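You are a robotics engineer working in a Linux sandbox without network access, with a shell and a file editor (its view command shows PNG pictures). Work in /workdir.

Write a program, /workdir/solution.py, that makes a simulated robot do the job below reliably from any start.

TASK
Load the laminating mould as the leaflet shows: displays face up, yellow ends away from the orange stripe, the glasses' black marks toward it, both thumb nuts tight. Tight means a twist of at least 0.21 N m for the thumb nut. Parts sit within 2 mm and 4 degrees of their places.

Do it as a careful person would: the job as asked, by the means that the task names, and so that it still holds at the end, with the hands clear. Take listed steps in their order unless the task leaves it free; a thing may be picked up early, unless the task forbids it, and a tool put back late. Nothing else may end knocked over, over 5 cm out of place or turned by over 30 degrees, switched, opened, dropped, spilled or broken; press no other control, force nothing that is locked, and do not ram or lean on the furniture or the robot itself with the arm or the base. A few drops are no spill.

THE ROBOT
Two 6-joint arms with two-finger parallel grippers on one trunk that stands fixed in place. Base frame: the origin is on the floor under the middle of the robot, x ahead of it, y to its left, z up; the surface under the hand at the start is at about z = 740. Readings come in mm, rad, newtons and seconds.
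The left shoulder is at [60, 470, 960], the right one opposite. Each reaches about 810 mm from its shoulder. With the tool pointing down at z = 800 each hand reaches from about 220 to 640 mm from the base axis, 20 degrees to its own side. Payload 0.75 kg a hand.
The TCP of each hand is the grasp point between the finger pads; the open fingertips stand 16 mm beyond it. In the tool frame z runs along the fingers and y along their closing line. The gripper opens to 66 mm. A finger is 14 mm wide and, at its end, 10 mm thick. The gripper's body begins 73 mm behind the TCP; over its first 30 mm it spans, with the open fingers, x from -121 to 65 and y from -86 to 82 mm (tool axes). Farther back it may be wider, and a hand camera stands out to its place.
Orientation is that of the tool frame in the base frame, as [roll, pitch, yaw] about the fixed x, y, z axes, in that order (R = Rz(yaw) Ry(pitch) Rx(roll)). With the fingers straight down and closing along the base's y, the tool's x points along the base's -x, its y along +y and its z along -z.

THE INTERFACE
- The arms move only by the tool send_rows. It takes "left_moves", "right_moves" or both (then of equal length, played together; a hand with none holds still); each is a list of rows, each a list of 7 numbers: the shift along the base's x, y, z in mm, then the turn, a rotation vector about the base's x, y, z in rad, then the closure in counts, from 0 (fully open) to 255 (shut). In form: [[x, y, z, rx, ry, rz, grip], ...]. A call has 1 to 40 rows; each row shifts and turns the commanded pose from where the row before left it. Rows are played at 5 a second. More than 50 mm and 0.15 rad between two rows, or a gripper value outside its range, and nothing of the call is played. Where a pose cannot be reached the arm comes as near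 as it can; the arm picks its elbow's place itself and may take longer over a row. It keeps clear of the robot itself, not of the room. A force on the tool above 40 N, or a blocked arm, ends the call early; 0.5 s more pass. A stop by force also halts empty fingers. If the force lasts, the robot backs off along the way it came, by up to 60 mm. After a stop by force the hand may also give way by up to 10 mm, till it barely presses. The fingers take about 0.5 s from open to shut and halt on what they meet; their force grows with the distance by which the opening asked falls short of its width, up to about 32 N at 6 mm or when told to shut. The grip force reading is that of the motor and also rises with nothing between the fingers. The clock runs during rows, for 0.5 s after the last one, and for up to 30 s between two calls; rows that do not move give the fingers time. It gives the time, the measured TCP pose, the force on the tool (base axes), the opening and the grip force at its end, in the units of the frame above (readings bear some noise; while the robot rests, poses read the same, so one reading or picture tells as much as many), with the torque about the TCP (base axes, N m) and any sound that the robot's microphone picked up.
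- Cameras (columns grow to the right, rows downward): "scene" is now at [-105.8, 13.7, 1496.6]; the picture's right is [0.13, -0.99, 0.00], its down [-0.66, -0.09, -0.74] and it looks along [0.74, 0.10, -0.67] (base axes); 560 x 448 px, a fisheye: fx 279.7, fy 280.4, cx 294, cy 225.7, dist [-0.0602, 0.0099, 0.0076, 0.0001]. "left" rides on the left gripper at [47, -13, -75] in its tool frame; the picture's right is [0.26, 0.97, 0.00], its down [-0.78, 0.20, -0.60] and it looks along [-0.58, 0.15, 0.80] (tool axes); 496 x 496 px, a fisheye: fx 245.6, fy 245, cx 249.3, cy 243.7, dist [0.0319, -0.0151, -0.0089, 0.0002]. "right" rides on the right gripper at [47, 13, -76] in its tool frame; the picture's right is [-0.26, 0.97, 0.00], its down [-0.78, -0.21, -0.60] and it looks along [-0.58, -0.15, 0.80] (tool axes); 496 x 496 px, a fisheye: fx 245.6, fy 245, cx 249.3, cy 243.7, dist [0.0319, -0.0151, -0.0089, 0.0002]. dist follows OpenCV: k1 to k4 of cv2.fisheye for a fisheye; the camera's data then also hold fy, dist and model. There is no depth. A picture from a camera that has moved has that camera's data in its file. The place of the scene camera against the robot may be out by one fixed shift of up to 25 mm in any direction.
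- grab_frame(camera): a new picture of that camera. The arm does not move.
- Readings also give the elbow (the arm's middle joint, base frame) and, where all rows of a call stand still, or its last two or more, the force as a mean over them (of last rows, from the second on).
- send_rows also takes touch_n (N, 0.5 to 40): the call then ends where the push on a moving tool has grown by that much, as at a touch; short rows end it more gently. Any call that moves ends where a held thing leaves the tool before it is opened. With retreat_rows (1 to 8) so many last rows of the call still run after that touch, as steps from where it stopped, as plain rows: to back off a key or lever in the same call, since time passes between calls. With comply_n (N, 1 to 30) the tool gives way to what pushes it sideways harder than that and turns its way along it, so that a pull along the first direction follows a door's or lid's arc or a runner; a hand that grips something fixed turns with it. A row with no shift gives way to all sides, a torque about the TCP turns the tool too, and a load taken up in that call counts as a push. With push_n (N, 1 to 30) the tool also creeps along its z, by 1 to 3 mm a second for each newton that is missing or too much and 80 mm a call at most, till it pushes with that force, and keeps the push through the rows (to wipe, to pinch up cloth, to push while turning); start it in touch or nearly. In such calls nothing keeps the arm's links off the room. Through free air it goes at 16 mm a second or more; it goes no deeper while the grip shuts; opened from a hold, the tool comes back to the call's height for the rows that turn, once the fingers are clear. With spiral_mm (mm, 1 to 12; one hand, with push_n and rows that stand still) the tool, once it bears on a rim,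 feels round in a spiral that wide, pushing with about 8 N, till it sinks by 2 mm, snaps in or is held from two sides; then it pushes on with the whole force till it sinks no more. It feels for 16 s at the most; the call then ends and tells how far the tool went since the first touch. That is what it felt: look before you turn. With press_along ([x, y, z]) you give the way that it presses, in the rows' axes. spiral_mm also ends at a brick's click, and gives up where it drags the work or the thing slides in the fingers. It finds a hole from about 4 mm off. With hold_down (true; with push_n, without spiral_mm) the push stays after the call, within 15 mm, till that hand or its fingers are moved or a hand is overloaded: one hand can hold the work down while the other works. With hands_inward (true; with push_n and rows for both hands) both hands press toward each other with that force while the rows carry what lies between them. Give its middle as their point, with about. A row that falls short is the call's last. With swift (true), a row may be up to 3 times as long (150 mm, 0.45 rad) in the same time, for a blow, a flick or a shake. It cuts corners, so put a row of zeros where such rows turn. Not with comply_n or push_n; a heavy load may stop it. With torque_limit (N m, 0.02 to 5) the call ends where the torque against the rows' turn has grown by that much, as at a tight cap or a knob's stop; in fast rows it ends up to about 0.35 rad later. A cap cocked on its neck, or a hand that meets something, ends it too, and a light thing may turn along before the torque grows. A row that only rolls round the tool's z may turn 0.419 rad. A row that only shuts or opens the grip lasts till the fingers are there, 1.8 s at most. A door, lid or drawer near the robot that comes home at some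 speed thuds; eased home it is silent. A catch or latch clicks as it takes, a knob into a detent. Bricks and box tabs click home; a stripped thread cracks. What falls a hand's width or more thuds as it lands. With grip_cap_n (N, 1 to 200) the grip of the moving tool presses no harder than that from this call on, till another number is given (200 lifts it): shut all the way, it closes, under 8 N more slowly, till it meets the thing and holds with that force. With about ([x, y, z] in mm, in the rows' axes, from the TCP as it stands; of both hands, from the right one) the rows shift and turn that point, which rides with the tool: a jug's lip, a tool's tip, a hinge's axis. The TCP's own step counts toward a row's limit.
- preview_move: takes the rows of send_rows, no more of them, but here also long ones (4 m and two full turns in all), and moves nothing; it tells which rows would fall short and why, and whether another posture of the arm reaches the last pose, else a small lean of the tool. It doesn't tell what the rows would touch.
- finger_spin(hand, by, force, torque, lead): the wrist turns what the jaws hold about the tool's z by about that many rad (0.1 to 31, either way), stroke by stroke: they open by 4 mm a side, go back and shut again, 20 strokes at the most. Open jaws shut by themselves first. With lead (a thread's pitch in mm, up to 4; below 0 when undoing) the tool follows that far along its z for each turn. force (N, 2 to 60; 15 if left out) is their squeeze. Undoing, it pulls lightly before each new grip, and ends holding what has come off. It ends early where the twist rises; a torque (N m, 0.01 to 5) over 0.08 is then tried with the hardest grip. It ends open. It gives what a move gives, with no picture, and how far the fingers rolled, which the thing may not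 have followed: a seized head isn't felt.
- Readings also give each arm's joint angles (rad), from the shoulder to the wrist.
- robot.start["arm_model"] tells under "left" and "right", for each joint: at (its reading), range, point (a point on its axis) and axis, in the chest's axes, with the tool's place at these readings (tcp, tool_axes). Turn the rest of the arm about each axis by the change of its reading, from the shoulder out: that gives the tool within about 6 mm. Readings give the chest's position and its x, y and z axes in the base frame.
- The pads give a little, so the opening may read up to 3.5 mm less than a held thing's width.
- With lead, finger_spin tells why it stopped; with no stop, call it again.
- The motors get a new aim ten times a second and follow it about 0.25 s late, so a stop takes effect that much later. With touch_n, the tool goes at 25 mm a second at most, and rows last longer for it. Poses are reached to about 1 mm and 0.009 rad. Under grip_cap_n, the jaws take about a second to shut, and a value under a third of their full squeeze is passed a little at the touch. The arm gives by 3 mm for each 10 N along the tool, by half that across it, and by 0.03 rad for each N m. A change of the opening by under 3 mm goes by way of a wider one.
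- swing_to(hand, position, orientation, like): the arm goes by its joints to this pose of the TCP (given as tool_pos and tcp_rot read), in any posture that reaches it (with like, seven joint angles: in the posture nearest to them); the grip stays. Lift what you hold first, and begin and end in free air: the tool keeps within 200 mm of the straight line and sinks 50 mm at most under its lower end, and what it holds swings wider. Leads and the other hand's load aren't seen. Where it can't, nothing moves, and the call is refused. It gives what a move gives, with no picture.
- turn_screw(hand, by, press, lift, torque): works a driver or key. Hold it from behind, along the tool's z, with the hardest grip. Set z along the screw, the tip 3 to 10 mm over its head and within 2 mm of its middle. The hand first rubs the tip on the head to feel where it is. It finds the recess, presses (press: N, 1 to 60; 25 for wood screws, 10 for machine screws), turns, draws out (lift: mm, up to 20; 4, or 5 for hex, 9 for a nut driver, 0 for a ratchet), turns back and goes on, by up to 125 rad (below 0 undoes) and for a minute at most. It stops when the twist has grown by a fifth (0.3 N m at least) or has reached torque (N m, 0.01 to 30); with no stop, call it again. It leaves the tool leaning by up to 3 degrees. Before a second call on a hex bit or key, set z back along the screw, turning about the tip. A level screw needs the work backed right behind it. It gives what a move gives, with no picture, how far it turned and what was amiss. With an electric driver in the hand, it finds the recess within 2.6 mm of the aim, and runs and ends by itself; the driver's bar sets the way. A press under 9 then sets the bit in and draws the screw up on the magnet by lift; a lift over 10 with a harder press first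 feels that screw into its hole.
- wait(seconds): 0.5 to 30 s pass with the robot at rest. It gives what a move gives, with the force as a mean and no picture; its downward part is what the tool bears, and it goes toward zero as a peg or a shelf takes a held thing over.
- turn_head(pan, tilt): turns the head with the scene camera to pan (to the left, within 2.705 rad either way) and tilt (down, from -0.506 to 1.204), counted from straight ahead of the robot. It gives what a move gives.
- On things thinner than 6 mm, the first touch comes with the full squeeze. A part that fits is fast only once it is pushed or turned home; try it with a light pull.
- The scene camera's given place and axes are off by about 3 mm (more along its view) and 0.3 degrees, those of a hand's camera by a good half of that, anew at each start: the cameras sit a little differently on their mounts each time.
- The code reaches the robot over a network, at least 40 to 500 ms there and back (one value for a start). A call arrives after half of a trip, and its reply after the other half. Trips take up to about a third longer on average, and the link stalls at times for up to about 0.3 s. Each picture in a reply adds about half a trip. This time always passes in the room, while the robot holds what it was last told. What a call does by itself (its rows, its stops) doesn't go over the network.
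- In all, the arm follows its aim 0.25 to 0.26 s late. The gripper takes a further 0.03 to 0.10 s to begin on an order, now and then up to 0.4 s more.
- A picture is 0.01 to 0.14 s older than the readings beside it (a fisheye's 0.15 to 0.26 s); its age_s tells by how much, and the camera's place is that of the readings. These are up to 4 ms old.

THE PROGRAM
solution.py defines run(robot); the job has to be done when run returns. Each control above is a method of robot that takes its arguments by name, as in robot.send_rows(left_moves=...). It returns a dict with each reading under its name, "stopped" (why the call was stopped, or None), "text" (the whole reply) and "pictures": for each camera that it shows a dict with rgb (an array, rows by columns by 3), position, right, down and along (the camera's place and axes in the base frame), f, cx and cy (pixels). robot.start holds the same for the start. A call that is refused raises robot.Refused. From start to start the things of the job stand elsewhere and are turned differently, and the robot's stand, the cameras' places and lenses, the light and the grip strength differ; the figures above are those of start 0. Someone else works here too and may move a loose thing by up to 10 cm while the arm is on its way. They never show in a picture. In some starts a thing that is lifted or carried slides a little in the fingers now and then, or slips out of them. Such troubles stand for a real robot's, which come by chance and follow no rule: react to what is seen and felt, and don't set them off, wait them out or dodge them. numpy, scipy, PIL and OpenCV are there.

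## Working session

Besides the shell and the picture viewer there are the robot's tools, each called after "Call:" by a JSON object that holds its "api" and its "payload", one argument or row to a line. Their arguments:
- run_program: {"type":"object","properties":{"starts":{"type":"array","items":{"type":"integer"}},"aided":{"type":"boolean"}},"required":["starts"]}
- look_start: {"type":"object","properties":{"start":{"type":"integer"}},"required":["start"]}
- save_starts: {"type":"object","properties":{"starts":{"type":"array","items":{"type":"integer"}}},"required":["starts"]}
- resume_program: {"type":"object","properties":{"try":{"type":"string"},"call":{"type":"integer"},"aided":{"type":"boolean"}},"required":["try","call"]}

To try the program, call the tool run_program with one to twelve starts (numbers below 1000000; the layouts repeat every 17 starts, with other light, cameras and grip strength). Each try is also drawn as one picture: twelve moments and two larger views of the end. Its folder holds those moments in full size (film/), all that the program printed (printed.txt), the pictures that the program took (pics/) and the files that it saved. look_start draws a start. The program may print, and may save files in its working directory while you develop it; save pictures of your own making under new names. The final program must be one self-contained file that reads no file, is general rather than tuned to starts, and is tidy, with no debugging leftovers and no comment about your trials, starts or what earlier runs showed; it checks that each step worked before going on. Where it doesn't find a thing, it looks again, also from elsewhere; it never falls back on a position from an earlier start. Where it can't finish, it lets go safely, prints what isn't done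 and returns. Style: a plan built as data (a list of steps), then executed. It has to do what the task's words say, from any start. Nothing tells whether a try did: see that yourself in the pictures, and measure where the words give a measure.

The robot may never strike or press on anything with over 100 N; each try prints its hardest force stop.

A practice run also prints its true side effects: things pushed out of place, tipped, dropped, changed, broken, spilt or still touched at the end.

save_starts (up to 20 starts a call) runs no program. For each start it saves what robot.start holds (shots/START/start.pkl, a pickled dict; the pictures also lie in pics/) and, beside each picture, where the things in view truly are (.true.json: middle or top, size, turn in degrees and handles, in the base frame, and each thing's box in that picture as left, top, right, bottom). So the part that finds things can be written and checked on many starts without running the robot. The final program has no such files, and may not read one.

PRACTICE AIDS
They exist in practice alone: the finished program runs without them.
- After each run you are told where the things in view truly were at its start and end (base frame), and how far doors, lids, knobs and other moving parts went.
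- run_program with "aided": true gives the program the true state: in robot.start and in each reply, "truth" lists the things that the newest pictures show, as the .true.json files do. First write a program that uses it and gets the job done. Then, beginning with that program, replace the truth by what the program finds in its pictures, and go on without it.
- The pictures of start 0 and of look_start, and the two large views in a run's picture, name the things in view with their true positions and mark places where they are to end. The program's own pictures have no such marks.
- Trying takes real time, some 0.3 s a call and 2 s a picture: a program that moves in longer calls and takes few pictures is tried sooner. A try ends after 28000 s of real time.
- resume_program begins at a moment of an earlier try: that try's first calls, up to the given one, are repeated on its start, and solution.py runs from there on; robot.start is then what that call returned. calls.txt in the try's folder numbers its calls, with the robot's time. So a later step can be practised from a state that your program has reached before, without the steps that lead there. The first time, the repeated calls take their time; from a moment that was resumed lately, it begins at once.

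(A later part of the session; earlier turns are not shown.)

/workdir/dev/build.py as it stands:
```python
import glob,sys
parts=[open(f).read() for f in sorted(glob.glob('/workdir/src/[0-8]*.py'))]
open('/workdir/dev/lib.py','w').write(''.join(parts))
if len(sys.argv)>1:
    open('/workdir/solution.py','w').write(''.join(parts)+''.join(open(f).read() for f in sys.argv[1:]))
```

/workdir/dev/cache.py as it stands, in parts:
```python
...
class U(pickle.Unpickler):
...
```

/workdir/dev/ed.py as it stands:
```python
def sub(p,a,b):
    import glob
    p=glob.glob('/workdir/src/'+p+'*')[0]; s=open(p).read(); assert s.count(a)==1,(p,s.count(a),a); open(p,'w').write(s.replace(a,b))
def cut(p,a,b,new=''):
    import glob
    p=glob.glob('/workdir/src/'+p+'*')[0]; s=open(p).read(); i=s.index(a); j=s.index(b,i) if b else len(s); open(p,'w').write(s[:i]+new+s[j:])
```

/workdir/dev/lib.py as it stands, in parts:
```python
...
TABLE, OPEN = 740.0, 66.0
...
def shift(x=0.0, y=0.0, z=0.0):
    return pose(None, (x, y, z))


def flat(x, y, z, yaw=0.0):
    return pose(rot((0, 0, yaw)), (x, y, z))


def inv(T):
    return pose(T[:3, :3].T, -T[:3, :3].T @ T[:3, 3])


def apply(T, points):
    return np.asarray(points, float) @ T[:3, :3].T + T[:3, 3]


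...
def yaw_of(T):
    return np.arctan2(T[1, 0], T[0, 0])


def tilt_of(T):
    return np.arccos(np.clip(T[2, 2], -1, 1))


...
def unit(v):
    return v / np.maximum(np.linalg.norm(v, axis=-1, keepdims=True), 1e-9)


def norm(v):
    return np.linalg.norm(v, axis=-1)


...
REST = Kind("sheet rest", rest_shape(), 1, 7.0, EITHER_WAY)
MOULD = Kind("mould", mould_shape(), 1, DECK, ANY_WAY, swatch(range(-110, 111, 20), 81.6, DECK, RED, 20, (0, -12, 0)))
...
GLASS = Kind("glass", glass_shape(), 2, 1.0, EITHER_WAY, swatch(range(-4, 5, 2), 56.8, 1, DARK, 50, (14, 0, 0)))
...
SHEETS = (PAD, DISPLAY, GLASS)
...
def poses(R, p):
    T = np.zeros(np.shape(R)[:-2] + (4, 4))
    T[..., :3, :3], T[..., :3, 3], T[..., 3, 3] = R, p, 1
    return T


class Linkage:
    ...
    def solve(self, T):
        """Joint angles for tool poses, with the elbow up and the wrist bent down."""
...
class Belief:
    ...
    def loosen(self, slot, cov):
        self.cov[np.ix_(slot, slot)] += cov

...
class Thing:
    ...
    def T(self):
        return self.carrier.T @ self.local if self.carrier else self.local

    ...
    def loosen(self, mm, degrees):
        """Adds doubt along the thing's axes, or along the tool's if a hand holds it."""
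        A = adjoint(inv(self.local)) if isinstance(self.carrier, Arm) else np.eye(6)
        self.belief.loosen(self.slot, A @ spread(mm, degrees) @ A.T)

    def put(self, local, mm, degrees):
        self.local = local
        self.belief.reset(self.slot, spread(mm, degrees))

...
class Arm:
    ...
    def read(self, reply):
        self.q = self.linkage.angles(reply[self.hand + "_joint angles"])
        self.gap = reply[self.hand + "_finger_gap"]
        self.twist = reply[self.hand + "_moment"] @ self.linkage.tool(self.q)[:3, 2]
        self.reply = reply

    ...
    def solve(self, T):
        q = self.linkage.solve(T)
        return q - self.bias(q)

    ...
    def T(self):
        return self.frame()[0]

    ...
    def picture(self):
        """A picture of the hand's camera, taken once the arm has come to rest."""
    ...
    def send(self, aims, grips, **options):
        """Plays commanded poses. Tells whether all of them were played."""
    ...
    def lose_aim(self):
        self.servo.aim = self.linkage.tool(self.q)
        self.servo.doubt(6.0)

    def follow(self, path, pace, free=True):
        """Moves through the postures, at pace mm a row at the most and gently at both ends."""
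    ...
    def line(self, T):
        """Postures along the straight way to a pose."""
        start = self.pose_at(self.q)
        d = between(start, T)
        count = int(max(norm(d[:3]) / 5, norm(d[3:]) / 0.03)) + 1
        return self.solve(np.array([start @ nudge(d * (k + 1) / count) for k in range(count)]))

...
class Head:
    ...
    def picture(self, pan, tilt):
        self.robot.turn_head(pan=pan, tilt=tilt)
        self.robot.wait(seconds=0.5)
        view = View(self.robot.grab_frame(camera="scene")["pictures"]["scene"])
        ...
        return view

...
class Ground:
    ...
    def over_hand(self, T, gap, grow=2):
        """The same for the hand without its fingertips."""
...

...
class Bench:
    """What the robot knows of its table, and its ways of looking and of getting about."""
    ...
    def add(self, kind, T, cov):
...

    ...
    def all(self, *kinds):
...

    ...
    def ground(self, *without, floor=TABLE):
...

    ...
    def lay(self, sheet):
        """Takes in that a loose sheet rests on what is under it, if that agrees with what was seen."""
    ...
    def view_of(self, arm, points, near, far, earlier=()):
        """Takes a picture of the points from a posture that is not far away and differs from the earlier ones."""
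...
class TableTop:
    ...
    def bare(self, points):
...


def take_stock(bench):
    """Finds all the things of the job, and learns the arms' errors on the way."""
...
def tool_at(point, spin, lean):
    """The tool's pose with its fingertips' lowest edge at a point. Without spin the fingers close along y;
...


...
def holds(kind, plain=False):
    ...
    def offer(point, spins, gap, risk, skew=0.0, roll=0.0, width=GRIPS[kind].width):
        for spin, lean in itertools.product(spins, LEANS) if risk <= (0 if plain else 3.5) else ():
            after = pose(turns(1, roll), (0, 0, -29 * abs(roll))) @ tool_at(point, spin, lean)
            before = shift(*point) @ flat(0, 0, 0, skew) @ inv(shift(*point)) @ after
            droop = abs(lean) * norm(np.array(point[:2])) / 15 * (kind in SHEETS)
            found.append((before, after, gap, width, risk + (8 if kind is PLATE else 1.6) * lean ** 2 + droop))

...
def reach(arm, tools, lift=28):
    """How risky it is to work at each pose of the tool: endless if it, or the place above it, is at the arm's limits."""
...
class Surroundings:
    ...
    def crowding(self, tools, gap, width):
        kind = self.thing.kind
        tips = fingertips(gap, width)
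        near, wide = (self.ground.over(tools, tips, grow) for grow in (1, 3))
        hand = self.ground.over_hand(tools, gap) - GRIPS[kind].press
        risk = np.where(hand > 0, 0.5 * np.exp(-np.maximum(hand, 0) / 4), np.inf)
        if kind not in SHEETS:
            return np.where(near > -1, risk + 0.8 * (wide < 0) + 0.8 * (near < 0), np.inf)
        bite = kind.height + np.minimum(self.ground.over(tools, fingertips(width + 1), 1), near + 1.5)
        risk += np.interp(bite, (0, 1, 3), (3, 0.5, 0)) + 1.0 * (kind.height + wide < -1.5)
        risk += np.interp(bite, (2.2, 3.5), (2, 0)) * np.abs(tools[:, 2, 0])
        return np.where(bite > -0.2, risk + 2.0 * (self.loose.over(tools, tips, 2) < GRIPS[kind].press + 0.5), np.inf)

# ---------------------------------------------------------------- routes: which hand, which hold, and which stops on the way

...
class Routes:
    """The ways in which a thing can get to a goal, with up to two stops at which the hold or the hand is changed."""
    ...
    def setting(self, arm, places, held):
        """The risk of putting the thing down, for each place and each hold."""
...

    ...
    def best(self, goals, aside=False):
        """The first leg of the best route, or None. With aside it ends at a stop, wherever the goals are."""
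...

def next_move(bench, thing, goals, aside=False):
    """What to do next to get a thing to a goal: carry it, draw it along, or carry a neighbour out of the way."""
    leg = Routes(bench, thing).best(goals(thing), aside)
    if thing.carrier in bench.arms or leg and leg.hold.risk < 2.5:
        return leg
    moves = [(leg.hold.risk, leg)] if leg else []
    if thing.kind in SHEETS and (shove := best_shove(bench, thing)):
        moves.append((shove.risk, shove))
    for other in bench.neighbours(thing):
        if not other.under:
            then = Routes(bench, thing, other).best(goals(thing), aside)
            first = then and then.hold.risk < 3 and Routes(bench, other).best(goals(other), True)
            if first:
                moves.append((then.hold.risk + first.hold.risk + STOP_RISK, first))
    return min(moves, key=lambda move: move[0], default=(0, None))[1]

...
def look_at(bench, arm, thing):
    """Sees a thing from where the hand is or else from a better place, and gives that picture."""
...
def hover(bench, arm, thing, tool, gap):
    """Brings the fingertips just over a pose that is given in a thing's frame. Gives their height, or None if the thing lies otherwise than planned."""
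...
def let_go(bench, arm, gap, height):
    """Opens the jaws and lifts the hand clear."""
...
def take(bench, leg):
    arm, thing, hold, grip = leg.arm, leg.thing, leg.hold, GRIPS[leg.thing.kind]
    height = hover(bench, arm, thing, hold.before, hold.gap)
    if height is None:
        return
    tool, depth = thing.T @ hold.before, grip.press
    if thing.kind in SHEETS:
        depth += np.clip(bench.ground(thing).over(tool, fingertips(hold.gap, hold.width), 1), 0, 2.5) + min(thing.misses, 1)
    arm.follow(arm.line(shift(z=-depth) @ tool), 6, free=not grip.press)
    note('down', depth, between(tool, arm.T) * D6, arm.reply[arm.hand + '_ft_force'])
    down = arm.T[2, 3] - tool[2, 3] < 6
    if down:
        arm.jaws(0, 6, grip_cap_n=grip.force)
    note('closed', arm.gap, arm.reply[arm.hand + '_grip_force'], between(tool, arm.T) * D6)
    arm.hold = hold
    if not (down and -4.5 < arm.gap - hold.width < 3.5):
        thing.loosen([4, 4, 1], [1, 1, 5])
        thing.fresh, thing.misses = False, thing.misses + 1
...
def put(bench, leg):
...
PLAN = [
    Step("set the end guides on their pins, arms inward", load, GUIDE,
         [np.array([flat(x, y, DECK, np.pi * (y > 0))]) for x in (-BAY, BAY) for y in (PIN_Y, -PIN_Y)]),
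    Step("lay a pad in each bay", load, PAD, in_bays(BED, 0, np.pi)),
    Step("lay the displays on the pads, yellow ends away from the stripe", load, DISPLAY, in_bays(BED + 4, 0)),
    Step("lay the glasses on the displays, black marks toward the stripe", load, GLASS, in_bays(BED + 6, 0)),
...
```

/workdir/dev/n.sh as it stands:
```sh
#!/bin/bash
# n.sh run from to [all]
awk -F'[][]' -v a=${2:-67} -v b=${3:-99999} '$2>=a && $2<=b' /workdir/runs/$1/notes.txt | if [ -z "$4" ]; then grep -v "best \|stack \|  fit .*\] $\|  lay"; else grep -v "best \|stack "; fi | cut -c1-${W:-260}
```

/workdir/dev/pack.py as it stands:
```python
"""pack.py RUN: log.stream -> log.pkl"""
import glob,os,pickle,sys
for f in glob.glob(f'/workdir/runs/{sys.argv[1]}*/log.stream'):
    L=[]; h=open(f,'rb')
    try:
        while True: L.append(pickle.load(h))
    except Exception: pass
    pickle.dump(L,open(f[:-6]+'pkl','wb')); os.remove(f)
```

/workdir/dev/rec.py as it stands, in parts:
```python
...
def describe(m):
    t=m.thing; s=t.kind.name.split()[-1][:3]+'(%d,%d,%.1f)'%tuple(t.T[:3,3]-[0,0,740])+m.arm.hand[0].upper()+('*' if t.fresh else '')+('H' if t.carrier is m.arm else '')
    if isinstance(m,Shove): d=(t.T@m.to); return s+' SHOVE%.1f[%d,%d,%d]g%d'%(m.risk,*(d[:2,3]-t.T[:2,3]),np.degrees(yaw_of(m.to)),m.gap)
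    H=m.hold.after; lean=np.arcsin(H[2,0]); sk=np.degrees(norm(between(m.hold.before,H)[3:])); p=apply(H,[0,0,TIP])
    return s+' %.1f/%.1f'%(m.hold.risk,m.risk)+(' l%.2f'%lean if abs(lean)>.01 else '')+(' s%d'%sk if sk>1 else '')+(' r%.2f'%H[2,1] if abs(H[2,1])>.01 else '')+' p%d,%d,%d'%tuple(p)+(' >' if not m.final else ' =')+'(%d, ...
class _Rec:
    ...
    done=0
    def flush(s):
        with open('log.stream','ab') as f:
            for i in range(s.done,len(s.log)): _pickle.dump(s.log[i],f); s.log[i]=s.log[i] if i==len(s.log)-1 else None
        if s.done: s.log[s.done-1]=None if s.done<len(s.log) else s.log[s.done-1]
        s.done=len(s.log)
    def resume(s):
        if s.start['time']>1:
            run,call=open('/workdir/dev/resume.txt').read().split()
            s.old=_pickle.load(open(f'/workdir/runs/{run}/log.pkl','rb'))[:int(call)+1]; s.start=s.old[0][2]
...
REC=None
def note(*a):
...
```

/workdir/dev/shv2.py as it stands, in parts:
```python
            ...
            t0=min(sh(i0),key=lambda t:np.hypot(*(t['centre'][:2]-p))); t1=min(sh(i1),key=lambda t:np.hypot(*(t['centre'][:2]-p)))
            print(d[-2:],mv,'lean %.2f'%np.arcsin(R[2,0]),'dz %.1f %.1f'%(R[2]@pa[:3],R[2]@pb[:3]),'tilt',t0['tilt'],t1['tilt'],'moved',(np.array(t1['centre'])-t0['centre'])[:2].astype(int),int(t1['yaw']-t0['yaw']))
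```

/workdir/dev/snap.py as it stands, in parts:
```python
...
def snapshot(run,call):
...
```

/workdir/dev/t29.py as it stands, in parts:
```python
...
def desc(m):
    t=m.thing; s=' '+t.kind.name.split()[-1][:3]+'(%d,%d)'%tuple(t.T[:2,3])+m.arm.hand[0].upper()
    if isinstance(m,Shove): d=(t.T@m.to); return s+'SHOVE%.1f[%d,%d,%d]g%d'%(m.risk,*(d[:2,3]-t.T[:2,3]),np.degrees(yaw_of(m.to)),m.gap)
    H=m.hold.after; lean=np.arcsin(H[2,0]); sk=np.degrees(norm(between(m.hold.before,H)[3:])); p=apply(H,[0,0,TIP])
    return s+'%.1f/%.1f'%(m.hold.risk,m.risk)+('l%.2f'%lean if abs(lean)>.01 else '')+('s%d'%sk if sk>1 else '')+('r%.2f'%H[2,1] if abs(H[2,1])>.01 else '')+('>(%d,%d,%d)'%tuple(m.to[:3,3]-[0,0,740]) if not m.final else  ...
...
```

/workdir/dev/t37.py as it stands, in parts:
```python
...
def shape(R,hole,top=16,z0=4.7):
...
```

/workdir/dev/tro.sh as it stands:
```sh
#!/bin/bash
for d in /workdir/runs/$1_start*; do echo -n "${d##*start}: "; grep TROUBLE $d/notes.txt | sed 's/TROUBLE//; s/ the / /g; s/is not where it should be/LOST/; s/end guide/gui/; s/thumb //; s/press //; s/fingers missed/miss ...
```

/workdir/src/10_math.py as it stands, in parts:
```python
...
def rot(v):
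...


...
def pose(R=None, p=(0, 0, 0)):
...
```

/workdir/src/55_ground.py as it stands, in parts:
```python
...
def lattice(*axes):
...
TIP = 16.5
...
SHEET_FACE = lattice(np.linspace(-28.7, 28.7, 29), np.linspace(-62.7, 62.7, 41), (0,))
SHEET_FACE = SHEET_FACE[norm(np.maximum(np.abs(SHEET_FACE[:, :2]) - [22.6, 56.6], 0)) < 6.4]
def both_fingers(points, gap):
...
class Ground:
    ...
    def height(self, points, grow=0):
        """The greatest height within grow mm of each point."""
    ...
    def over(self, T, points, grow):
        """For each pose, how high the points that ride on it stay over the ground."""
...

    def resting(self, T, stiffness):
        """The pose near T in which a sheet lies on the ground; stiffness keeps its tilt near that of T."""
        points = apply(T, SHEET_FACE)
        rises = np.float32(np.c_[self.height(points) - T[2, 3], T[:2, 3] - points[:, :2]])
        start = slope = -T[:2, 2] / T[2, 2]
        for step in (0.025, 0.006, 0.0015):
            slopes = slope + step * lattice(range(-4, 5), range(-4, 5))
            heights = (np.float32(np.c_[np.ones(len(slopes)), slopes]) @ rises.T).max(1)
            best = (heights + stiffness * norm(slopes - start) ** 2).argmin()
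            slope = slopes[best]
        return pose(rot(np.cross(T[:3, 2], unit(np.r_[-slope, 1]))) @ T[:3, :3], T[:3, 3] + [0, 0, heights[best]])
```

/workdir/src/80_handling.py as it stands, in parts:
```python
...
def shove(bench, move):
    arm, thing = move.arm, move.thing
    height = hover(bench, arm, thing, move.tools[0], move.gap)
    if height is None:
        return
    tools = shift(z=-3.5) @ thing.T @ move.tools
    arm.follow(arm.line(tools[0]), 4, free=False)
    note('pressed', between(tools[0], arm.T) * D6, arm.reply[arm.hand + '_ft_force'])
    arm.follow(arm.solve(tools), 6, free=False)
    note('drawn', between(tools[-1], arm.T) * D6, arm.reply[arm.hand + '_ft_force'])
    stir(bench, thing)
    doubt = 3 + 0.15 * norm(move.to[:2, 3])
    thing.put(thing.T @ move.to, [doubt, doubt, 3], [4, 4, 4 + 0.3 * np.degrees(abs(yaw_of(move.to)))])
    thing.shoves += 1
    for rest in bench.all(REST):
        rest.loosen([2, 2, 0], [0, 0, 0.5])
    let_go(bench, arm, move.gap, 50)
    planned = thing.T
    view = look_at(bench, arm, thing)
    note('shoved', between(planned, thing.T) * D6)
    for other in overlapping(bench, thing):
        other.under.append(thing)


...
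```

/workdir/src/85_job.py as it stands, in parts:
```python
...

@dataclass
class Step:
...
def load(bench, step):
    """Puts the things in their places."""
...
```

```bash
cd /workdir/dev && python - <<'E'
s=open('rec.py').read()
i=s.index("    def flush(s):"); j=s.index("    def resume(s):")
s=s[:i]+"""    def flush(s):
        with open('log.stream','ab') as f:
            for e in s.log[s.done:]: _pickle.dump(e,f)
        s.done=len(s.log); s.log[:-1]=[None]*(len(s.log)-1)
"""+s[j:]
open('rec.py','w').write(s)
E
sed -i 's|^for d in|python /workdir/dev/pack.py $1; for d in|' tro.sh
cat > e8.py <<'E'

def run(robot):
    bench=Bench(robot); take_stock(bench)
    def truth(thing):
        tr=[t for t in REC.log[-1][2].get('truth') or [] if t['name'].split()[-1]==thing.kind.name]
        return min(tr,key=lambda t:norm(np.array(t['centre'])-thing.T[:3,3])) if tr else None
    free=[s for s in bench.all(*SHEETS) if not s.under and tilt_of(s.T)<0.04 and 749<s.T[2,3]<752.5]
    sheet,arm=min(itertools.product(free,bench.arms),key=lambda p:norm(p[1].linkage.shoulder-p[0].T[:3,3]))
    note('X sheet',sheet.kind.name,sheet.T[:3,3],np.degrees(yaw_of(sheet.T)))
    rest=bench.all(REST)[0]
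    for lean,depth,push in [(l,d,p) for l in (-0.6,-0.3,0,-0.85,0.45) for d,p in ((3.5,0),(8,0),(14,0),(1,4),(1,10))]:
      try:
        if not sheet.fresh:
            bench.view_of(arm,apply(sheet.T,sheet.shape.corners),150,240); look_at(bench,arm,sheet); bench.lay(sheet); sheet.fresh=True
        y=(inv(rest.T)@sheet.T)[1,3]; way=rest.T[:3,1]*(-24 if y>0 else 24)
        path=np.array([shift(*way*k/6)@sheet.T for k in range(7)]); g=bench.ground(sheet); best=[]
        for spin in np.arange(24)*np.pi/12:
            frames=np.array([flat(*T[:2,3],T[2,3]+sheet.kind.height,yaw_of(T)+spin) for T in path])
            gap=min(OPEN,2*(20/max(abs(np.sin(spin)),0.1)-10))
            tools=frames@tool_at((0,0,0),0,lean); r=reach(arm,tools).max()
            if r<np.inf and g.over_hand(tools,gap).min()>5: best.append((r+(OPEN-gap)/40,gap,inv(sheet.T)@tools))
        if not best: note('X none',lean); continue
        _,gap,rel=min(best,key=lambda b:b[0])
        h=hover(bench,arm,sheet,rel[0],gap)
        if h is None: note('X hover'); continue
        arm.picture(); t0=truth(sheet)
        tools=shift(z=-depth)@sheet.T@rel
        arm.follow(arm.line(tools[0]),4,free=False)
        if push:
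            arm.send([arm.servo.aim]*5,[arm.grip]*5,push_n=push,press_along=[0,0,-1])
            p0=arm.T; f0=arm.reply[arm.hand+'_ft_force']
            aims=[shift(*way*k/8*1.25)@arm.servo.aim for k in range(1,9)]
            arm.send(aims,[arm.grip]*8,push_n=push,press_along=[0,0,-1]); arm.lose_aim()
        else:
            p0=arm.T; f0=arm.reply[arm.hand+'_ft_force']
            arm.follow(arm.solve(tools),6,free=False)
        p1=arm.T; f1=arm.reply[arm.hand+'_ft_force']; z0=(sheet.T@rel[0])[2,3]
        sheet.put(shift(*way*0.6)@sheet.T,[9,9,1],[1,1,6]); sheet.fresh=False
        let_go(bench,arm,gap,50); look_at(bench,arm,sheet); t1=truth(sheet); bench.lay(sheet); sheet.fresh=True
        mv=(np.array(t1['centre'])-t0['centre'])@unit(way) if t0 and t1 else np.nan
        note('X lean',lean,'depth',depth,'push',push,'gap',int(gap),'hand %.0f sheet %.0f'%((p1-p0)[:3,3]@unit(way),mv),'dz %.1f %.1f'%(p0[2,3]-z0,p1[2,3]-z0),'Fz',f0[2],f1[2])
      except Trouble as t:
        note('X trouble',t); sheet.loosen([9,9,1],[1,1,6]); sheet.fresh=False
E
python build.py e8.py rec.py; grep -n "def tilt_of" -A3 lib.py
```

```text
74:def tilt_of(T):
75-    return np.arccos(np.clip(T[2, 2], -1, 1))
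76-
77-
```

```bash
cd /workdir/dev && export OMP_NUM_THREADS=1 && cat > t50.py <<'E'
from cache import *
for i in range(17):
    if i==14: continue
    B,v,cv,V,tr=U(open(f'/workdir/cache/f{i}.pkl','rb')).load()
    print(i,[(s.kind.name[:3],int(min(norm((a.linkage.shoulder-s.T[:3,3])[:2]) for a in B.arms)),int(s.T[2,3]-740),int((inv(B.all(REST)[0].T)@s.T)[1,3])) for s in B.all(*SHEETS) if not s.under and tilt_of(s.T)<0.04 and 749<s.T[2,3]<752.5])
E
python t50.py
```

```text
0 [('dis', 626, 10, 0), ('dis', 681, 10, -17)]
1 [('pad', 482, 10, 26), ('dis', 542, 12, 29)]
2 [('pad', 465, 10, 36), ('dis', 632, 10, 38)]
3 [('dis', 628, 12, 0)]
4 [('pad', 566, 11, 40)]
5 [('dis', 596, 11, -33)]
6 [('pad', 665, 10, -29), ('gla', 585, 11, 7), ('dis', 691, 11, -11)]
7 [('dis', 682, 12, -11)]
8 [('gla', 631, 11, 12)]
9 [('dis', 606, 12, 16)]
10 [('pad', 491, 10, 0)]
11 []
12 []
13 [('pad', 477, 11, 0), ('gla', 503, 11, 9), ('dis', 568, 10, -4)]
15 [('pad', 489, 11, 39), ('dis', 705, 12, -19)]
16 [('dis', 725, 10, -46)]
```

Call:
{"api": "run_program", "payload": {
  "starts": [5,8,13],
  "aided": true
}}

```text
start 5: the program ran to its end; ended at 511 s after 289 calls; force stops 0; side effects: none; picture: runs/022_start5/film.png
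truly, at the start (base frame, mm): laminating mould middle [374.0, -105.0, 766.0], turned -99.0 degrees; end guide middle [332.0, -345.0, 751.0], turned -169.0 degrees; end guide middle [322.0, -416.0, 751.0], turned -3.0 degrees; end guide middle [465.0, -419.0, 751.0], turned 93.0 degrees; end guide middle [492.0, -323.0, 751.0], turned 149.0 degrees; silicone pad middle [595.0, 248.0, 752.0], turned -83.0 degrees; silicone pad middle [605.0, 161.0, 752.0], turned -95.0 degrees; bare display middle [605.0, -216.0, 752.0], turned 79.0 degrees; bare display middle [562.0, -97.0, 754.0], turned -178.0 degrees; cover glass middle [625.0, -155.0, 755.0], turned 35.0 degrees; cover glass middle [627.0, -115.0, 752.0], turned 55.0 degrees; press plate middle [423.0, 167.0, 759.0], turned -94.0 degrees; thumb nut middle [316.0, -285.0, 748.0], turned 136.0 degrees; thumb nut middle [620.0, -320.0, 748.0], turned -135.0 degrees; battery cell middle [345.0, -505.0, 743.0], turned -84.0 degrees; main board middle [435.0, -505.0, 743.0], turned -90.0 degrees
truly, at the end (base frame, mm): laminating mould middle [374.0, -105.0, 766.0], turned -99.0 degrees; end guide middle [332.0, -345.0, 751.0], turned -169.0 degrees; end guide middle [322.0, -416.0, 751.0], turned -3.0 degrees; end guide middle [465.0, -419.0, 751.0], turned 93.0 degrees; end guide middle [492.0, -323.0, 751.0], turned 149.0 degrees; silicone pad middle [595.0, 249.0, 752.0], turned -83.0 degrees; silicone pad middle [605.0, 163.0, 752.0], turned -93.0 degrees; bare display middle [586.0, -188.0, 750.0], turned 83.0 degrees; bare display middle [563.0, -96.0, 754.0], turned -179.0 degrees; cover glass middle [635.0, -145.0, 754.0], turned 51.0 degrees; cover glass middle [628.0, -115.0, 752.0], turned 55.0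 degrees; press plate middle [423.0, 167.0, 759.0], turned -94.0 degrees; thumb nut middle [316.0, -285.0, 748.0], turned 136.0 degrees; thumb nut middle [620.0, -320.0, 748.0], turned -135.0 degrees; sheet rest middle [573.0, 3.0, 745.0], turned -90.0 degrees; mould leaflet middle [820.0, -16.0, 873.0], turned -90.0 degrees

start 8: the program ran to its end; ended at 378 s after 203 calls; force stops 0; side effects: none; picture: runs/022_start8/film.png
truly, at the start (base frame, mm): laminating mould middle [364.0, -91.0, 766.0], turned -87.0 degrees; end guide middle [636.0, -284.0, 751.0], turned 168.0 degrees; end guide middle [409.0, -378.0, 751.0], turned -141.0 degrees; end guide middle [444.0, -287.0, 751.0], turned -87.0 degrees; end guide middle [738.0, -338.0, 751.0], turned 15.0 degrees; silicone pad middle [617.0, 315.0, 749.0], turned -95.0 degrees; silicone pad middle [590.0, 220.0, 752.0], turned 101.0 degrees; bare display middle [668.0, 122.0, 741.0], turned 12.0 degrees; bare display middle [609.0, -127.0, 749.0], turned 117.0 degrees; cover glass middle [520.0, 172.0, 752.0], turned 121.0 degrees; cover glass middle [543.0, 57.0, 752.0], turned 93.0 degrees; press plate middle [356.0, 222.0, 759.0], turned 84.0 degrees; thumb nut middle [517.0, -276.0, 748.0], turned 90.0 degrees; thumb nut middle [379.0, -282.0, 748.0], turned 67.0 degrees; zoom camera middle [505.0, -465.0, 744.0], turned -90.0 degrees; main board middle [435.0, -505.0, 743.0], turned -90.0 degrees
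truly, at the end (base frame, mm): laminating mould middle [364.0, -91.0, 766.0], turned -87.0 degrees; end guide middle [636.0, -284.0, 751.0], turned 168.0 degrees; end guide middle [409.0, -378.0, 751.0], turned -141.0 degrees; end guide middle [444.0, -287.0, 751.0], turned -87.0 degrees; end guide middle [738.0, -338.0, 751.0], turned 15.0 degrees; silicone pad middle [618.0, 314.0, 749.0], turned -94.0 degrees; silicone pad middle [591.0, 220.0, 752.0], turned 101.0 degrees; bare display middle [668.0, 122.0, 741.0], turned 12.0 degrees; bare display middle [610.0, -127.0, 749.0], turned 117.0 degrees; cover glass middle [520.0, 171.0, 752.0], turned 121.0 degrees; cover glass middle [551.0, 20.0, 752.0], turned 89.0 degrees; press plate middle [356.0, 222.0, 759.0], turned 84.0 degrees; thumb nut middle [517.0, -276.0, 748.0], turned 90.0 degrees; thumb nut middle [379.0, -282.0, 748.0], turned 67.0 degrees; sheet rest middle [556.0, 54.0, 745.0], turned -90.0 degrees; mould leaflet middle [829.0, -23.0, 873.0], turned -90.0 degrees

start 13: the program ran to its end; ended at 483 s after 295 calls; force stops 2, the hardest at 40 N; side effects: none; picture: runs/022_start13/film.png
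truly, at the start (base frame, mm): laminating mould middle [327.0, 70.0, 766.0], turned -88.0 degrees; end guide middle [303.0, -110.0, 751.0], turned -84.0 degrees; end guide middle [315.0, -231.0, 751.0], turned 177.0 degrees; end guide middle [571.0, -116.0, 751.0], turned 141.0 degrees; end guide middle [515.0, -217.0, 751.0], turned -56.0 degrees; silicone pad middle [569.0, 427.0, 753.0], turned 87.0 degrees; silicone pad middle [517.0, 338.0, 753.0], turned -92.0 degrees; bare display middle [549.0, 4.0, 750.0], turned -97.0 degrees; bare display middle [507.0, 121.0, 752.0], turned -64.0 degrees; cover glass middle [501.0, 229.0, 752.0], turned 45.0 degrees; cover glass middle [503.0, 18.0, 754.0], turned 97.0 degrees; press plate middle [295.0, 372.0, 759.0], turned -83.0 degrees; thumb nut middle [616.0, 161.0, 748.0], turned 149.0 degrees; thumb nut middle [483.0, -130.0, 748.0], turned 144.0 degrees; sheet rest middle [508.0, 204.0, 745.0], turned -94.0 degrees; main board middle [385.0, -355.0, 743.0], turned -90.0 degrees
truly, at the end (base frame, mm): laminating mould middle [327.0, 70.0, 766.0], turned -88.0 degrees; end guide middle [303.0, -110.0, 751.0], turned -84.0 degrees; end guide middle [315.0, -231.0, 751.0], turned 177.0 degrees; end guide middle [571.0, -116.0, 751.0], turned 141.0 degrees; end guide middle [515.0, -217.0, 751.0], turned -56.0 degrees; silicone pad middle [577.0, 425.0, 753.0], turned 86.0 degrees; silicone pad middle [508.0, 325.0, 753.0], turned -98.0 degrees; bare display middle [552.0, 5.0, 750.0], turned -94.0 degrees; bare display middle [510.0, 120.0, 752.0], turned -64.0 degrees; cover glass middle [505.0, 228.0, 752.0], turned 45.0 degrees; cover glass middle [506.0, 18.0, 754.0], turned 97.0 degrees; press plate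 middle [295.0, 372.0, 759.0], turned -83.0 degrees; thumb nut middle [616.0, 161.0, 748.0], turned 149.0 degrees; thumb nut middle [483.0, -130.0, 748.0], turned 144.0 degrees; sheet rest middle [512.0, 203.0, 745.0], turned -94.0 degrees; battery cell middle [295.0, -420.0, 743.0], turned -90.0 degrees
```

```bash
cd /workdir/dev && python pack.py 022; for s in 5 8 13; do grep ' X \|END' ../runs/022_start$s/notes.txt | cut -c1-110; done; cat ../runs/022_start*/printed.txt | tail
```

```text
[67] X sheet display [ 600.62 -219.99  751.05] 78.64
[81] X lean -0.60 depth 3.50 push 0 gap 66 hand 20 sheet 18 dz -0.4 -0.1 Fz 5.50 -0.70
[89] X lean -0.60 depth 8 push 0 gap 66 hand 20 sheet 15 dz -0.1 0.3 Fz 8.70 1.40
[98] X lean -0.60 depth 14 push 0 gap 66 hand 16 sheet 13 dz -0.6 0.2 Fz 14.80 3.20
[107] X lean -0.60 depth 1 push 4 gap 66 hand 21 sheet 15 dz -0.5 -0.6 Fz 7.00 5.90
[117] X lean -0.60 depth 1 push 10 gap 66 hand 12 sheet 11 dz -1.0 -0.0 Fz 13.40 8.40
[127] X lean -0.30 depth 3.50 push 0 gap 66 hand 23 sheet 19 dz -0.9 0.3 Fz 5.30 3.80
[136] X lean -0.30 depth 8 push 0 gap 66 hand 19 sheet 14 dz -0.1 0.1 Fz 8.60 0.80
[144] X lean -0.30 depth 14 push 0 gap 66 hand 22 sheet 23 dz -0.9 -1.5 Fz 17.30 11.70
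[154] X lean -0.30 depth 1 push 4 gap 66 hand 18 sheet 16 dz -0.4 0.4 Fz 6.40 5.40
[164] X lean -0.30 depth 1 push 10 gap 66 hand 13 sheet 13 dz -1.1 -0.6 Fz 11.40 8.40
[175] X lean 0 depth 3.50 push 0 gap 66 hand 22 sheet 21 dz -0.2 -0.0 Fz 3.70 4.10
[177] X hover
[188] X lean 0 depth 14 push 0 gap 66 hand 17 sheet 16 dz 0.3 1.4 Fz 12.20 3.50
[197] X lean 0 depth 1 push 4 gap 66 hand 25 sheet 26 dz -0.4 -1.0 Fz 6.50 6.70
[197] X none 0
[206] X lean -0.85 depth 3.50 push 0 gap 66 hand 22 sheet 0 dz 1.1 1.5 Fz 6.20 -0.70
[215] X lean -0.85 depth 8 push 0 gap 66 hand 25 sheet 0 dz 0.7 0.5 Fz 6.70 2.00
[223] X lean -0.85 depth 14 push 0 gap 66 hand 24 sheet 0 dz -1.1 -0.8 Fz 8.90 3.70
[233] X lean -0.85 depth 1 push 4 gap 66 hand 20 sheet 0 dz 0.7 0.3 Fz 4.40 5.50
[242] X lean -0.85 depth 1 push 10 gap 66 hand 22 sheet -0 dz -1.1 -1.5 Fz 9.90 10.60
[252] X lean 0.45 depth 3.50 push 0 gap 66 hand 21 sheet 18 dz 0.7 1.5 Fz 4.40 -0.40
[260] X lean 0.45 depth 8 push 0 gap 66 hand 19 sheet 16 dz 0.1 -0.1 Fz 8.90 0.20
[268] X lean 0.45 depth 14 push 0 gap 66 hand 20 sheet 21 dz -0.8 -1.2 Fz 14.40 11.60
[277] X lean 0.45 depth 1 push 4 gap 66 hand 18 sheet 16 dz 1.3 0.7 Fz 5.70 5.20
[289] X lean 0.45 depth 1 push 10 gap 66 hand 24 sheet 22 dz 0.3 -1.4 Fz 11.40 10.40
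[289] END cpu 47.99 rss 388
[63] X sheet glass [540.53  59.31 751.12] 93.34
[74] X lean -0.60 depth 3.50 push 0 gap 66 hand 19 sheet 19 dz 1.6 -0.4 Fz 7.80 6.30
[82] X lean -0.60 depth 8 push 0 gap 66 hand 16 sheet 14 dz 0.1 0.8 Fz 8.40 0.00
[91] X lean -0.60 depth 14 push 0 gap 66 hand 17 sheet 22 dz 0.9 2.5 Fz 13.20 14.80
[100] X lean -0.60 depth 1 push 4 gap 66 hand 14 sheet 18 dz 2.3 1.1 Fz 6.00 4.70
[110] X lean -0.60 depth 1 push 10 gap 66 hand 19 sheet 23 dz 2.5 3.7 Fz 10.20 12.70
[110] X none -0.30
[110] X none -0.30
[110] X none -0.30
[110] X none -0.30
[110] X none -0.30
[110] X none 0
[110] X none 0
[110] X none 0
[110] X none 0
[110] X none 0
[119] X lean -0.85 depth 3.50 push 0 gap 66 hand 23 sheet 0 dz 1.0 1.1 Fz 2.20 -2.30
[122] X hover
[136] X lean -0.85 depth 14 push 0 gap 66 hand 24 sheet 0 dz -0.3 0.9 Fz 7.60 2.90
[146] X lean -0.85 depth 1 push 4 gap 66 hand 23 sheet 0 dz 1.0 0.4 Fz 5.60 6.00
[157] X lean -0.85 depth 1 push 10 gap 66 hand 19 sheet 0 dz 1.1 0.1 Fz 8.50 10.40
[169] X lean 0.45 depth 3.50 push 0 gap 26 hand 23 sheet 19 dz 0.2 0.7 Fz 3.20 -1.80
[182] X lean 0.45 depth 8 push 0 gap 60 hand 17 sheet 14 dz -0.4 0.4 Fz 8.10 -0.20
[192] X lean 0.45 depth 14 push 0 gap 60 hand 16 sheet 20 dz -0.4 0.8 Fz 10.80 10.90
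[203] X lean 0.45 depth 1 push 4 gap 60 hand 14 sheet 11 dz 0.4 0.0 Fz 5.50 5.10
[203] X none 0.45
[203] END cpu 39.92 rss 391
[64] X sheet pad [517.02 335.99 751.08] 87.96
[75] X lean -0.60 depth 3.50 push 0 gap 66 hand 22 sheet 16 dz 0.5 0.4 Fz 9.20 8.50
[83] X lean -0.60 depth 8 push 0 gap 66 hand 17 sheet 13 dz 0.4 1.8 Fz 13.60 2.40
[91] X lean -0.60 depth 14 push 0 gap 66 hand 13 sheet 8 dz -0.3 1.4 Fz 24.20 5.50
[101] X lean -0.60 depth 1 push 4 gap 66 hand 27 sheet 16 dz 0.3 0.3 Fz 6.50 6.70
[111] X lean -0.60 depth 1 push 10 gap 66 hand 10 sheet 8 dz -0.1 1.8 Fz 11.30 9.70
[121] X lean -0.30 depth 3.50 push 0 gap 66 hand 20 sheet 17 dz 0.4 1.0 Fz 9.10 0.60
[129] X lean -0.30 depth 8 push 0 gap 66 hand 20 sheet 4 dz 0.5 0.4 Fz 16.60 19.50
[137] X lean -0.30 depth 14 push 0 gap 66 hand 2 sheet 1 dz -0.1 1.2 Fz 27.00 3.00
[146] X lean -0.30 depth 1 push 4 gap 66 hand 29 sheet 13 dz 0.6 0.5 Fz 4.60 6.00
[156] X lean -0.30 depth 1 push 10 gap 66 hand 11 sheet 6 dz -0.1 2.3 Fz 12.40 9.50
[166] X lean 0 depth 3.50 push 0 gap 66 hand 20 sheet 17 dz 1.0 -0.1 Fz 10.20 11.10
[174] X lean 0 depth 8 push 0 gap 66 hand 17 sheet 9 dz 0.3 1.4 Fz 15.10 2.20
[182] X lean 0 depth 14 push 0 gap 66 hand 10 sheet 4 dz 0.4 2.8 Fz 23.70 7.90
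[192] X lean 0 depth 1 push 4 gap 66 hand 20 sheet 8 dz 0.7 2.2 Fz 7.20 5.60
[202] X lean 0 depth 1 push 10 gap 66 hand 27 sheet 14 dz 0.8 0.4 Fz 12.70 13.60
[212] X lean -0.85 depth 3.50 push 0 gap 66 hand 26 sheet 0 dz 1.0 1.1 Fz 4.90 0.90
[220] X lean -0.85 depth 8 push 0 gap 66 hand 26 sheet 0 dz 0.1 0.5 Fz 8.20 3.20
[230] X lean -0.85 depth 14 push 0 gap 66 hand 23 sheet 0 dz 0.5 0.4 Fz 15.00 10.40
[239] X lean -0.85 depth 1 push 4 gap 66 hand 26 sheet 0 dz 0.0 0.0 Fz 6.00 6.70
[249] X lean -0.85 depth 1 push 10 gap 66 hand 27 sheet 0 dz 0.7 1.1 Fz 11.80 12.70
[260] X lean 0.45 depth 3.50 push 0 gap 66 hand 21 sheet 7 dz -0.2 0.5 Fz 4.40 -2.40
[268] X lean 0.45 depth 8 push 0 gap 66 hand 16 sheet 13 dz -0.4 0.4 Fz 15.90 3.30
[276] X lean 0.45 depth 14 push 0 gap 66 hand 5 sheet 2 dz 0.0 0.2 Fz 25.50 5.00
[285] X lean 0.45 depth 1 push 4 gap 66 hand 26 sheet 11 dz 0.3 -0.6 Fz 6.70 6.90
[295] X lean 0.45 depth 1 push 10 gap 66 hand 11 sheet 10 dz -0.4 0.7 Fz 13.00 10.20
[295] END cpu 44.54 rss 383
```

```bash
cd /workdir/dev && export OMP_NUM_THREADS=1 OPENBLAS_NUM_THREADS=1 && ls /workdir/cache | grep '^s_' | tr '\n' ' '
python - <<'E'
from ed import *
cut('55','    def resting(self',None,'''    def resting(self, T, stiffness, load=(0, 0, 0), face=SHEET_FACE):
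        """The pose near T in which a sheet lies on the ground, when it is loaded at a point; stiffness keeps its tilt near that of T."""
        points = apply(T, face)
        rises = np.float32(np.c_[self.height(points) - T[2, 3], T[:2, 3] - points[:, :2]])
        start = slope = -T[:2, 2] / T[2, 2]
        for step in (0.025, 0.006, 0.0015):
            slopes = slope + step * lattice(range(-4, 5), range(-4, 5))
            heights = (np.float32(np.c_[np.ones(len(slopes)), slopes]) @ rises.T).max(1)
            best = (heights + slopes @ (T[:2, :3] @ load) + stiffness * norm(slopes - start) ** 2).argmin()
            slope = slopes[best]
        return pose(rot(np.cross(T[:3, 2], unit(np.r_[-slope, 1]))) @ T[:3, :3], T[:3, 3] + [0, 0, heights[best]])
''')
cut('74','@dataclass','def next_move','''SHOVE_GAP, SHOVE_STEP = 6.0, 5.0
INNER_FACE = SHEET_FACE[::2] * [0.92, 0.96, 1]      # a sheet is turned aside by what only grazes its rim
INNER_RIM = GLASS.shape.points[~GLASS.shape.marked] * [0.92, 0.96, 0]


@dataclass
class Shove:
    """The fingertips press on a sheet and draw it along. The poses are given in the sheet's frame at the start."""
    risk: float
    thing: Thing
    arm: Arm
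    tools: np.ndarray
    to: np.ndarray


def pressed(ground, T, point, stiffness=15):
    """The pose to which a sheet tips when it is pressed at a point."""
    for _ in range(3):
        T = ground.resting(T, stiffness, point, INNER_FACE)
    return T


def sliding(bench, ground, start, point, heading):
    """The poses through which a pressed sheet goes when it is drawn one way, till it would run into something."""
    path = [start]
    while len(path) < 45:
        T = shift(*SHOVE_STEP * np.array([np.cos(heading), np.sin(heading)])) @ path[-1]
        rim = apply(T, INNER_RIM)
        before = path[-1][2, 3] - (rim[:, :2] - path[-1][:2, 3]) @ path[-1][:2, 2] / path[-1][2, 2]
        if (ground.height(rim) > np.maximum(rim[:, 2], before) + 1.0).any() or len(path) > 8 and not bench.top.bare(rim).all():
            break
        path.append(ground.resting(T, 25, point, INNER_FACE))
    return np.array(path)


def pressing(bench, around, path, point):
    """The safest way to press on a sheet all along its path: (risk, arm, the tool's poses).
    The pads grip only while the hand leans little against the sheet."""
    turned = np.array([tool_at((0, 0, 0), spin, lean) for spin, lean in lattice(np.arange(24) * np.pi / 12, (0.3, -0.3, 0.45, -0.45, -0.6))])
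    tools = poses(np.eye(3), (path @ [*point[:2], around.thing.kind.height, 1])[:, :3]) @ turned[:, None]
    lean = np.arccos(-(tools[..., :3, 2] * path[:, :3, 2]).sum(-1)).max(1)
    risks = np.array([reach(arm, tools).max(1) for arm in bench.arms]) + lean ** 2 + 40 * np.maximum(lean - 0.61, 0)
    risks[:, around.ground.over_hand(tools, SHOVE_GAP).min(1) < 7] = np.inf
    arm, best = np.unravel_index(risks.argmin(), risks.shape)
    return risks.min(), bench.arms[arm], tools[best]


def press_points(bench, around):
    """The best points at which to press on a sheet, each with its risk: the sheet should lie firm and level under them."""
    found, ground, start = [], around.ground, around.thing.T
    for point in lattice((0, -14, 14), (0, -24, 24, -46, 46), (0,)):
        tilt = max(tilt_of(pressed(ground, start, point + aside)) for aside in lattice((-5, 5), (-8, 8), (0,)))
        risk = 6 * tilt + norm(point / [40, 100, 1]) + bench.random.uniform(0, 0.5 * around.thing.shoves)
        found.append((risk + pressing(bench, around, pressed(ground, start, point)[None], point)[0], risk, point))
    return [(risk, point) for whole, risk, point in sorted(found, key=lambda f: f[0])[:3] if whole < np.inf]


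def best_shove(bench, sheet):
    """The safest way to draw a sheet to a place where a hand can take it, or None."""
    routes, found = Routes(bench, sheet), []
    around, plain = routes.around, routes.plain
    guiding = [yaw_of(thing.T) for thing in bench.all(MOULD, REST)]
    headings = np.r_[np.arange(20) * np.pi / 10, np.add.outer(guiding, np.arange(4) * np.pi / 2).ravel()]
    for (risk, point), heading in itertools.product(press_points(bench, around), headings):
        path = sliding(bench, around.ground, pressed(around.ground, sheet.T, point), point, heading)
        if len(path) < 5:
            continue
        ends = np.array([around.ground.resting(T, 15, face=INNER_FACE) for T in path[::2]])
        taking = np.min([(routes.setting(arm, ends, plain) + plain.risk).min(1) for arm in bench.arms], 0)
        crossed = (around.loose.height(ends[:, None, :3, 3] + INNER_FACE @ np.swapaxes(ends[:, :3, :3], 1, 2), 5) > 0).mean(1)
        steps = np.arange(len(ends))
        risks = 0.6 * taking + 0.4 * np.minimum(taking[steps * 3 // 4], 6) + steps / 10 + 4 * crossed
        last = 2 + risks[2:].argmin()
        found.append((risk + risks[last], point, path[:2 * last + 1], ends[last]))
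    shoves = []
    for risk, point, path, end in sorted(found, key=lambda f: f[0])[:8]:
        more, arm, tools = pressing(bench, around, path, point)
        shoves.append(Shove(1.2 + sheet.shoves + risk + more, sheet, arm, inv(sheet.T) @ tools, inv(sheet.T) @ end))
    return min((shove for shove in shoves if shove.risk < np.inf), key=lambda shove: shove.risk, default=None)


''')
sub('80','move.tools[0], move.gap)','move.tools[0], SHOVE_GAP)')
sub('80','shift(z=-3.5) @ thing.T @ move.tools','shift(z=-5) @ thing.T @ move.tools')
sub('80','''    doubt = 3 + 0.15 * norm(move.to[:2, 3])
    thing.put(thing.T @ move.to, [doubt, doubt, 3], [4, 4, 4 + 0.3 * np.degrees(abs(yaw_of(move.to)))])
''','''    doubt = 3 + 0.1 * norm(move.to[:2, 3])
    thing.put(thing.T @ move.to @ shift(*-0.15 * move.to[:2, 3]), [doubt, doubt, 3], [4, 4, 5])
''')
sub('80','let_go(bench, arm, move.gap, 50)','let_go(bench, arm, SHOVE_GAP, 50)')
s=open('rec.py').read().replace("' SHOVE%.1f[%d,%d,%d]g%d'%(m.risk,*(d[:2,3]-t.T[:2,3]),np.degrees(yaw_of(m.to)),m.gap)","' SHOVE%.1f[%d,%d] l%.2f p%d,%d'%(m.risk,*(d[:2,3]-t.T[:2,3]),np.arcsin((t.T@m.tools[0])[2,0]),*apply(m.tools[0],[0,0,TIP])[:2])"); open('rec.py','w').write(s)
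s=open('t29.py').read().replace("'SHOVE%.1f[%d,%d,%d]g%d'%(m.risk,*(d[:2,3]-t.T[:2,3]),np.degrees(yaw_of(m.to)),m.gap)","'SHOVE%.1f[%d,%d]l%.2fp%d,%d'%(m.risk,*(d[:2,3]-t.T[:2,3]),np.arcsin((t.T@m.tools[0])[2,0]),*apply(m.tools[0],[0,0,TIP])[:2])"); open('t29.py','w').write(s)
E
python build.py; sed -n 1,60p ../src/10_math.py | grep -n "def poses" -A8; grep -n "def shift" -A3 ../src/10_math.py; grep 'no hand\|MOVE None' ../runs/021_start29/notes.txt | head -3
```

```text
s_020_start17_644.pkl s_020_start20_165.pkl s_020_start21_110.pkl s_020_start22_184.pkl s_020_start22_196.pkl s_020_start23_345.pkl s_020_start23_389.pkl s_020_start23_425.pkl s_020_start24_343.pkl s_020_start25_335.pkl s_020_start25_352.pkl s_020_start25_425.pkl 37:def shift(x=0.0, y=0.0, z=0.0):
38-    return pose(None, (x, y, z))
39-
40-
[204] MOVE None
[207] TROUBLE no hand gets at the display
[207] MOVE None
```

```bash
cd /workdir/dev && export OMP_NUM_THREADS=1 OPENBLAS_NUM_THREADS=1 && python - <<'E'
from ed import *
sub('70','''droop = abs(lean) * norm(np.array(point[:2])) / 15 * (kind in SHEETS)''','''droop = (0.3 + abs(lean)) * abs(point[1]) / 4 * (kind in SHEETS and lean != 0)''')
sub('70','''        risk += np.interp(bite, (2.2, 3.5), (2, 0)) * np.abs(tools[:, 2, 0])
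''','''        risk += np.interp(bite, (2.2, 3.5), (2, 0)) * np.abs(tools[:, 2, 0])
        on_another, kept_down = (self.loose.over(tools, both_fingers(np.array([[0, 0, TIP]]), span), 0) < 7 for span in (0, gap + 7))
        risk += 6 * (on_another & ~kept_down)       # the jaws would close on two sheets
''')
E
python build.py; (python snap.py 021_29 204 &) ; python snap.py 021_33 203,340; (python snap.py 021_32 228 &);  python snap.py 021_26 200;  W=135 ./n.sh 021_start26 185 215 | grep MOVE
```

```text
saved 204
saved 203
saved 340
saved 200
[198] MOVE dis(493,-45,12.9)R 3.0/3.2 l0.15 p0,3,1 =(323,-20,28)
[201] MOVE dis(492,-45,12.8)R* 3.1/3.2 l0.15 p0,-6,1 =(323,-20,28)
[208] MOVE dis(492,-46,28.5)RH 0.0/0.2 l0.15 p0,-6,1 =(323,-20,28)
```

```bash
cd /workdir/dev && export OMP_NUM_THREADS=1 OPENBLAS_NUM_THREADS=1 && cat > t51.py <<'E'
import sys,time,lib
from snap import snapshot
from lib import *
for run,call,x,y in (('021_29',204,483,114),('021_33',203,630,-28),('021_33',340,630,-28),('021_32',228,658,162),('021_26',200,492,-45)):
    B=snapshot(run,call); t=min(B.all(*SHEETS),key=lambda t:norm(t.T[:2,3]-[x,y])); t.shoves=t.misses=0; t0=time.process_time()
    goals=lambda o:B.mould.T@np.concatenate(next(s.places for s in PLAN if s.kind is o.kind))
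    leg=Routes(B,t).best(goals(t)); sh=best_shove(B,t); t1=time.process_time()-t0; m=next_move(B,t,goals)
    print(run,call,'%.1fs'%t1,'|',leg and lib.describe(leg),'|',sh and lib.describe(sh),'|',m and lib.describe(m))
E
ls ../cache | grep s_021; python t51.py
```

```text
s_021_start26_200.pkl
s_021_start29_204.pkl
s_021_start32_228.pkl
s_021_start33_203.pkl
s_021_start33_340.pklTraceback (most recent call last):
  File "/workdir/dev/t51.py", line 7, in <module>
    leg=Routes(B,t).best(goals(t)); sh=best_shove(B,t); t1=time.process_time()-t0; m=next_move(B,t,goals)
                                       ~~~~~~~~~~^^^^^
  File "/workdir/dev/lib.py", line 1937, in best_shove
    more, arm, tools = pressing(bench, around, path, point)
                       ~~~~~~~~^^^^^^^^^^^^^^^^^^^^^^^^^^^^
  File "/workdir/dev/lib.py", line 1900, in pressing
    tools = poses(np.eye(3), (path @ [*point[:2], around.thing.kind.height, 1])[:, :3]) @ turned[:, None]
            ~~~~~^^^^^^^^^^^^^^^^^^^^^^^^^^^^^^^^^^^^^^^^^^^^^^^^^^^^^^^^^^^^^^^^^^^^^^
  File "/workdir/dev/lib.py", line 686, in poses
    T[..., :3, :3], T[..., :3, 3], T[..., 3, 3] = R, p, 1
                    ~^^^^^^^^^^^^
ValueError: could not broadcast input array from shape (13,3) into shape (3,)
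```

```bash
cd /workdir/dev && export OMP_NUM_THREADS=1 OPENBLAS_NUM_THREADS=1 && python - <<'E'
from ed import *
sub('74','''    tools = poses(np.eye(3), (path @ [*point[:2], around.thing.kind.height, 1])[:, :3]) @ turned[:, None]
''','''    tools = np.array([shift(*apply(T, point + [0, 0, around.thing.kind.height])) for T in path]) @ turned[:, None]
''')
E
python build.py; python t51.py
```

```text
021_29 204 2.4s | gla(586,57,13.4)L 6.7/8.1 l-0.60 s12 r0.06 p0,-5,2 =(366,76,30) | gla(586,57,13.4)L SHOVE2.7[-59,0] l-0.45 p5,21 | gla(586,57,13.4)L SHOVE2.7[-59,0] l-0.45 p5,21
021_33 203 2.7s | None | dis(631,-27,11.0)R SHOVE4.1[-88,-121] l-0.60 p9,20 | dis(631,-27,11.0)R SHOVE4.1[-88,-121] l-0.60 p9,20
021_33 340 2.0s | gla(635,116,11.5)L 0.7/1.7 l-0.60 p0,5,3 =(383,77,30) | gla(635,116,11.5)L SHOVE3.9[23,32] l-0.30 p15,-39 | gla(635,116,11.5)L 0.7/1.7 l-0.60 p0,5,3 =(383,77,30)
021_32 228 1.6s | None | dis(657,161,5.7)L SHOVE4.5[-76,24] l-0.45 p-11,18 | dis(657,161,5.7)L SHOVE4.5[-76,24] l-0.45 p-11,18
021_26 200 1.6s | dis(493,-45,12.9)R 4.5/4.7 r0.06 p0,32,-1 =(323,-20,28) | dis(493,-45,12.9)R SHOVE5.4[-12,-38] l-0.30 p5,-3 | dis(493,-45,12.9)R 4.5/4.7 r0.06 p0,32,-1 =(323,-20,28)
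```

```bash
cd /workdir/dev && export OMP_NUM_THREADS=1 OPENBLAS_NUM_THREADS=1 && python snap.py 021_29 206 && sed -i "s/('021_29',204,483,114),('021_33',203,630,-28),('021_33',340,630,-28),('021_32',228,658,162),('021_26',200,492,-45)/('021_29',206,483,114),/" t51.py && python t51.py; (/usr/bin/time -f %MkB python t29.py 0 1 2 3 4 5 6 7 > o 2>&1 &) ; /usr/bin/time -f %MkB python t29.py 8 9 10 11 12 13 15 16 > o2 2>&1; sleep 20; cat o o2
```

```text
saved 206
021_29 206 1.7s | None | None | None
bash: line 263: /usr/bin/time: No such file or directory
bash: line 263: /usr/bin/time: No such file or directory
```

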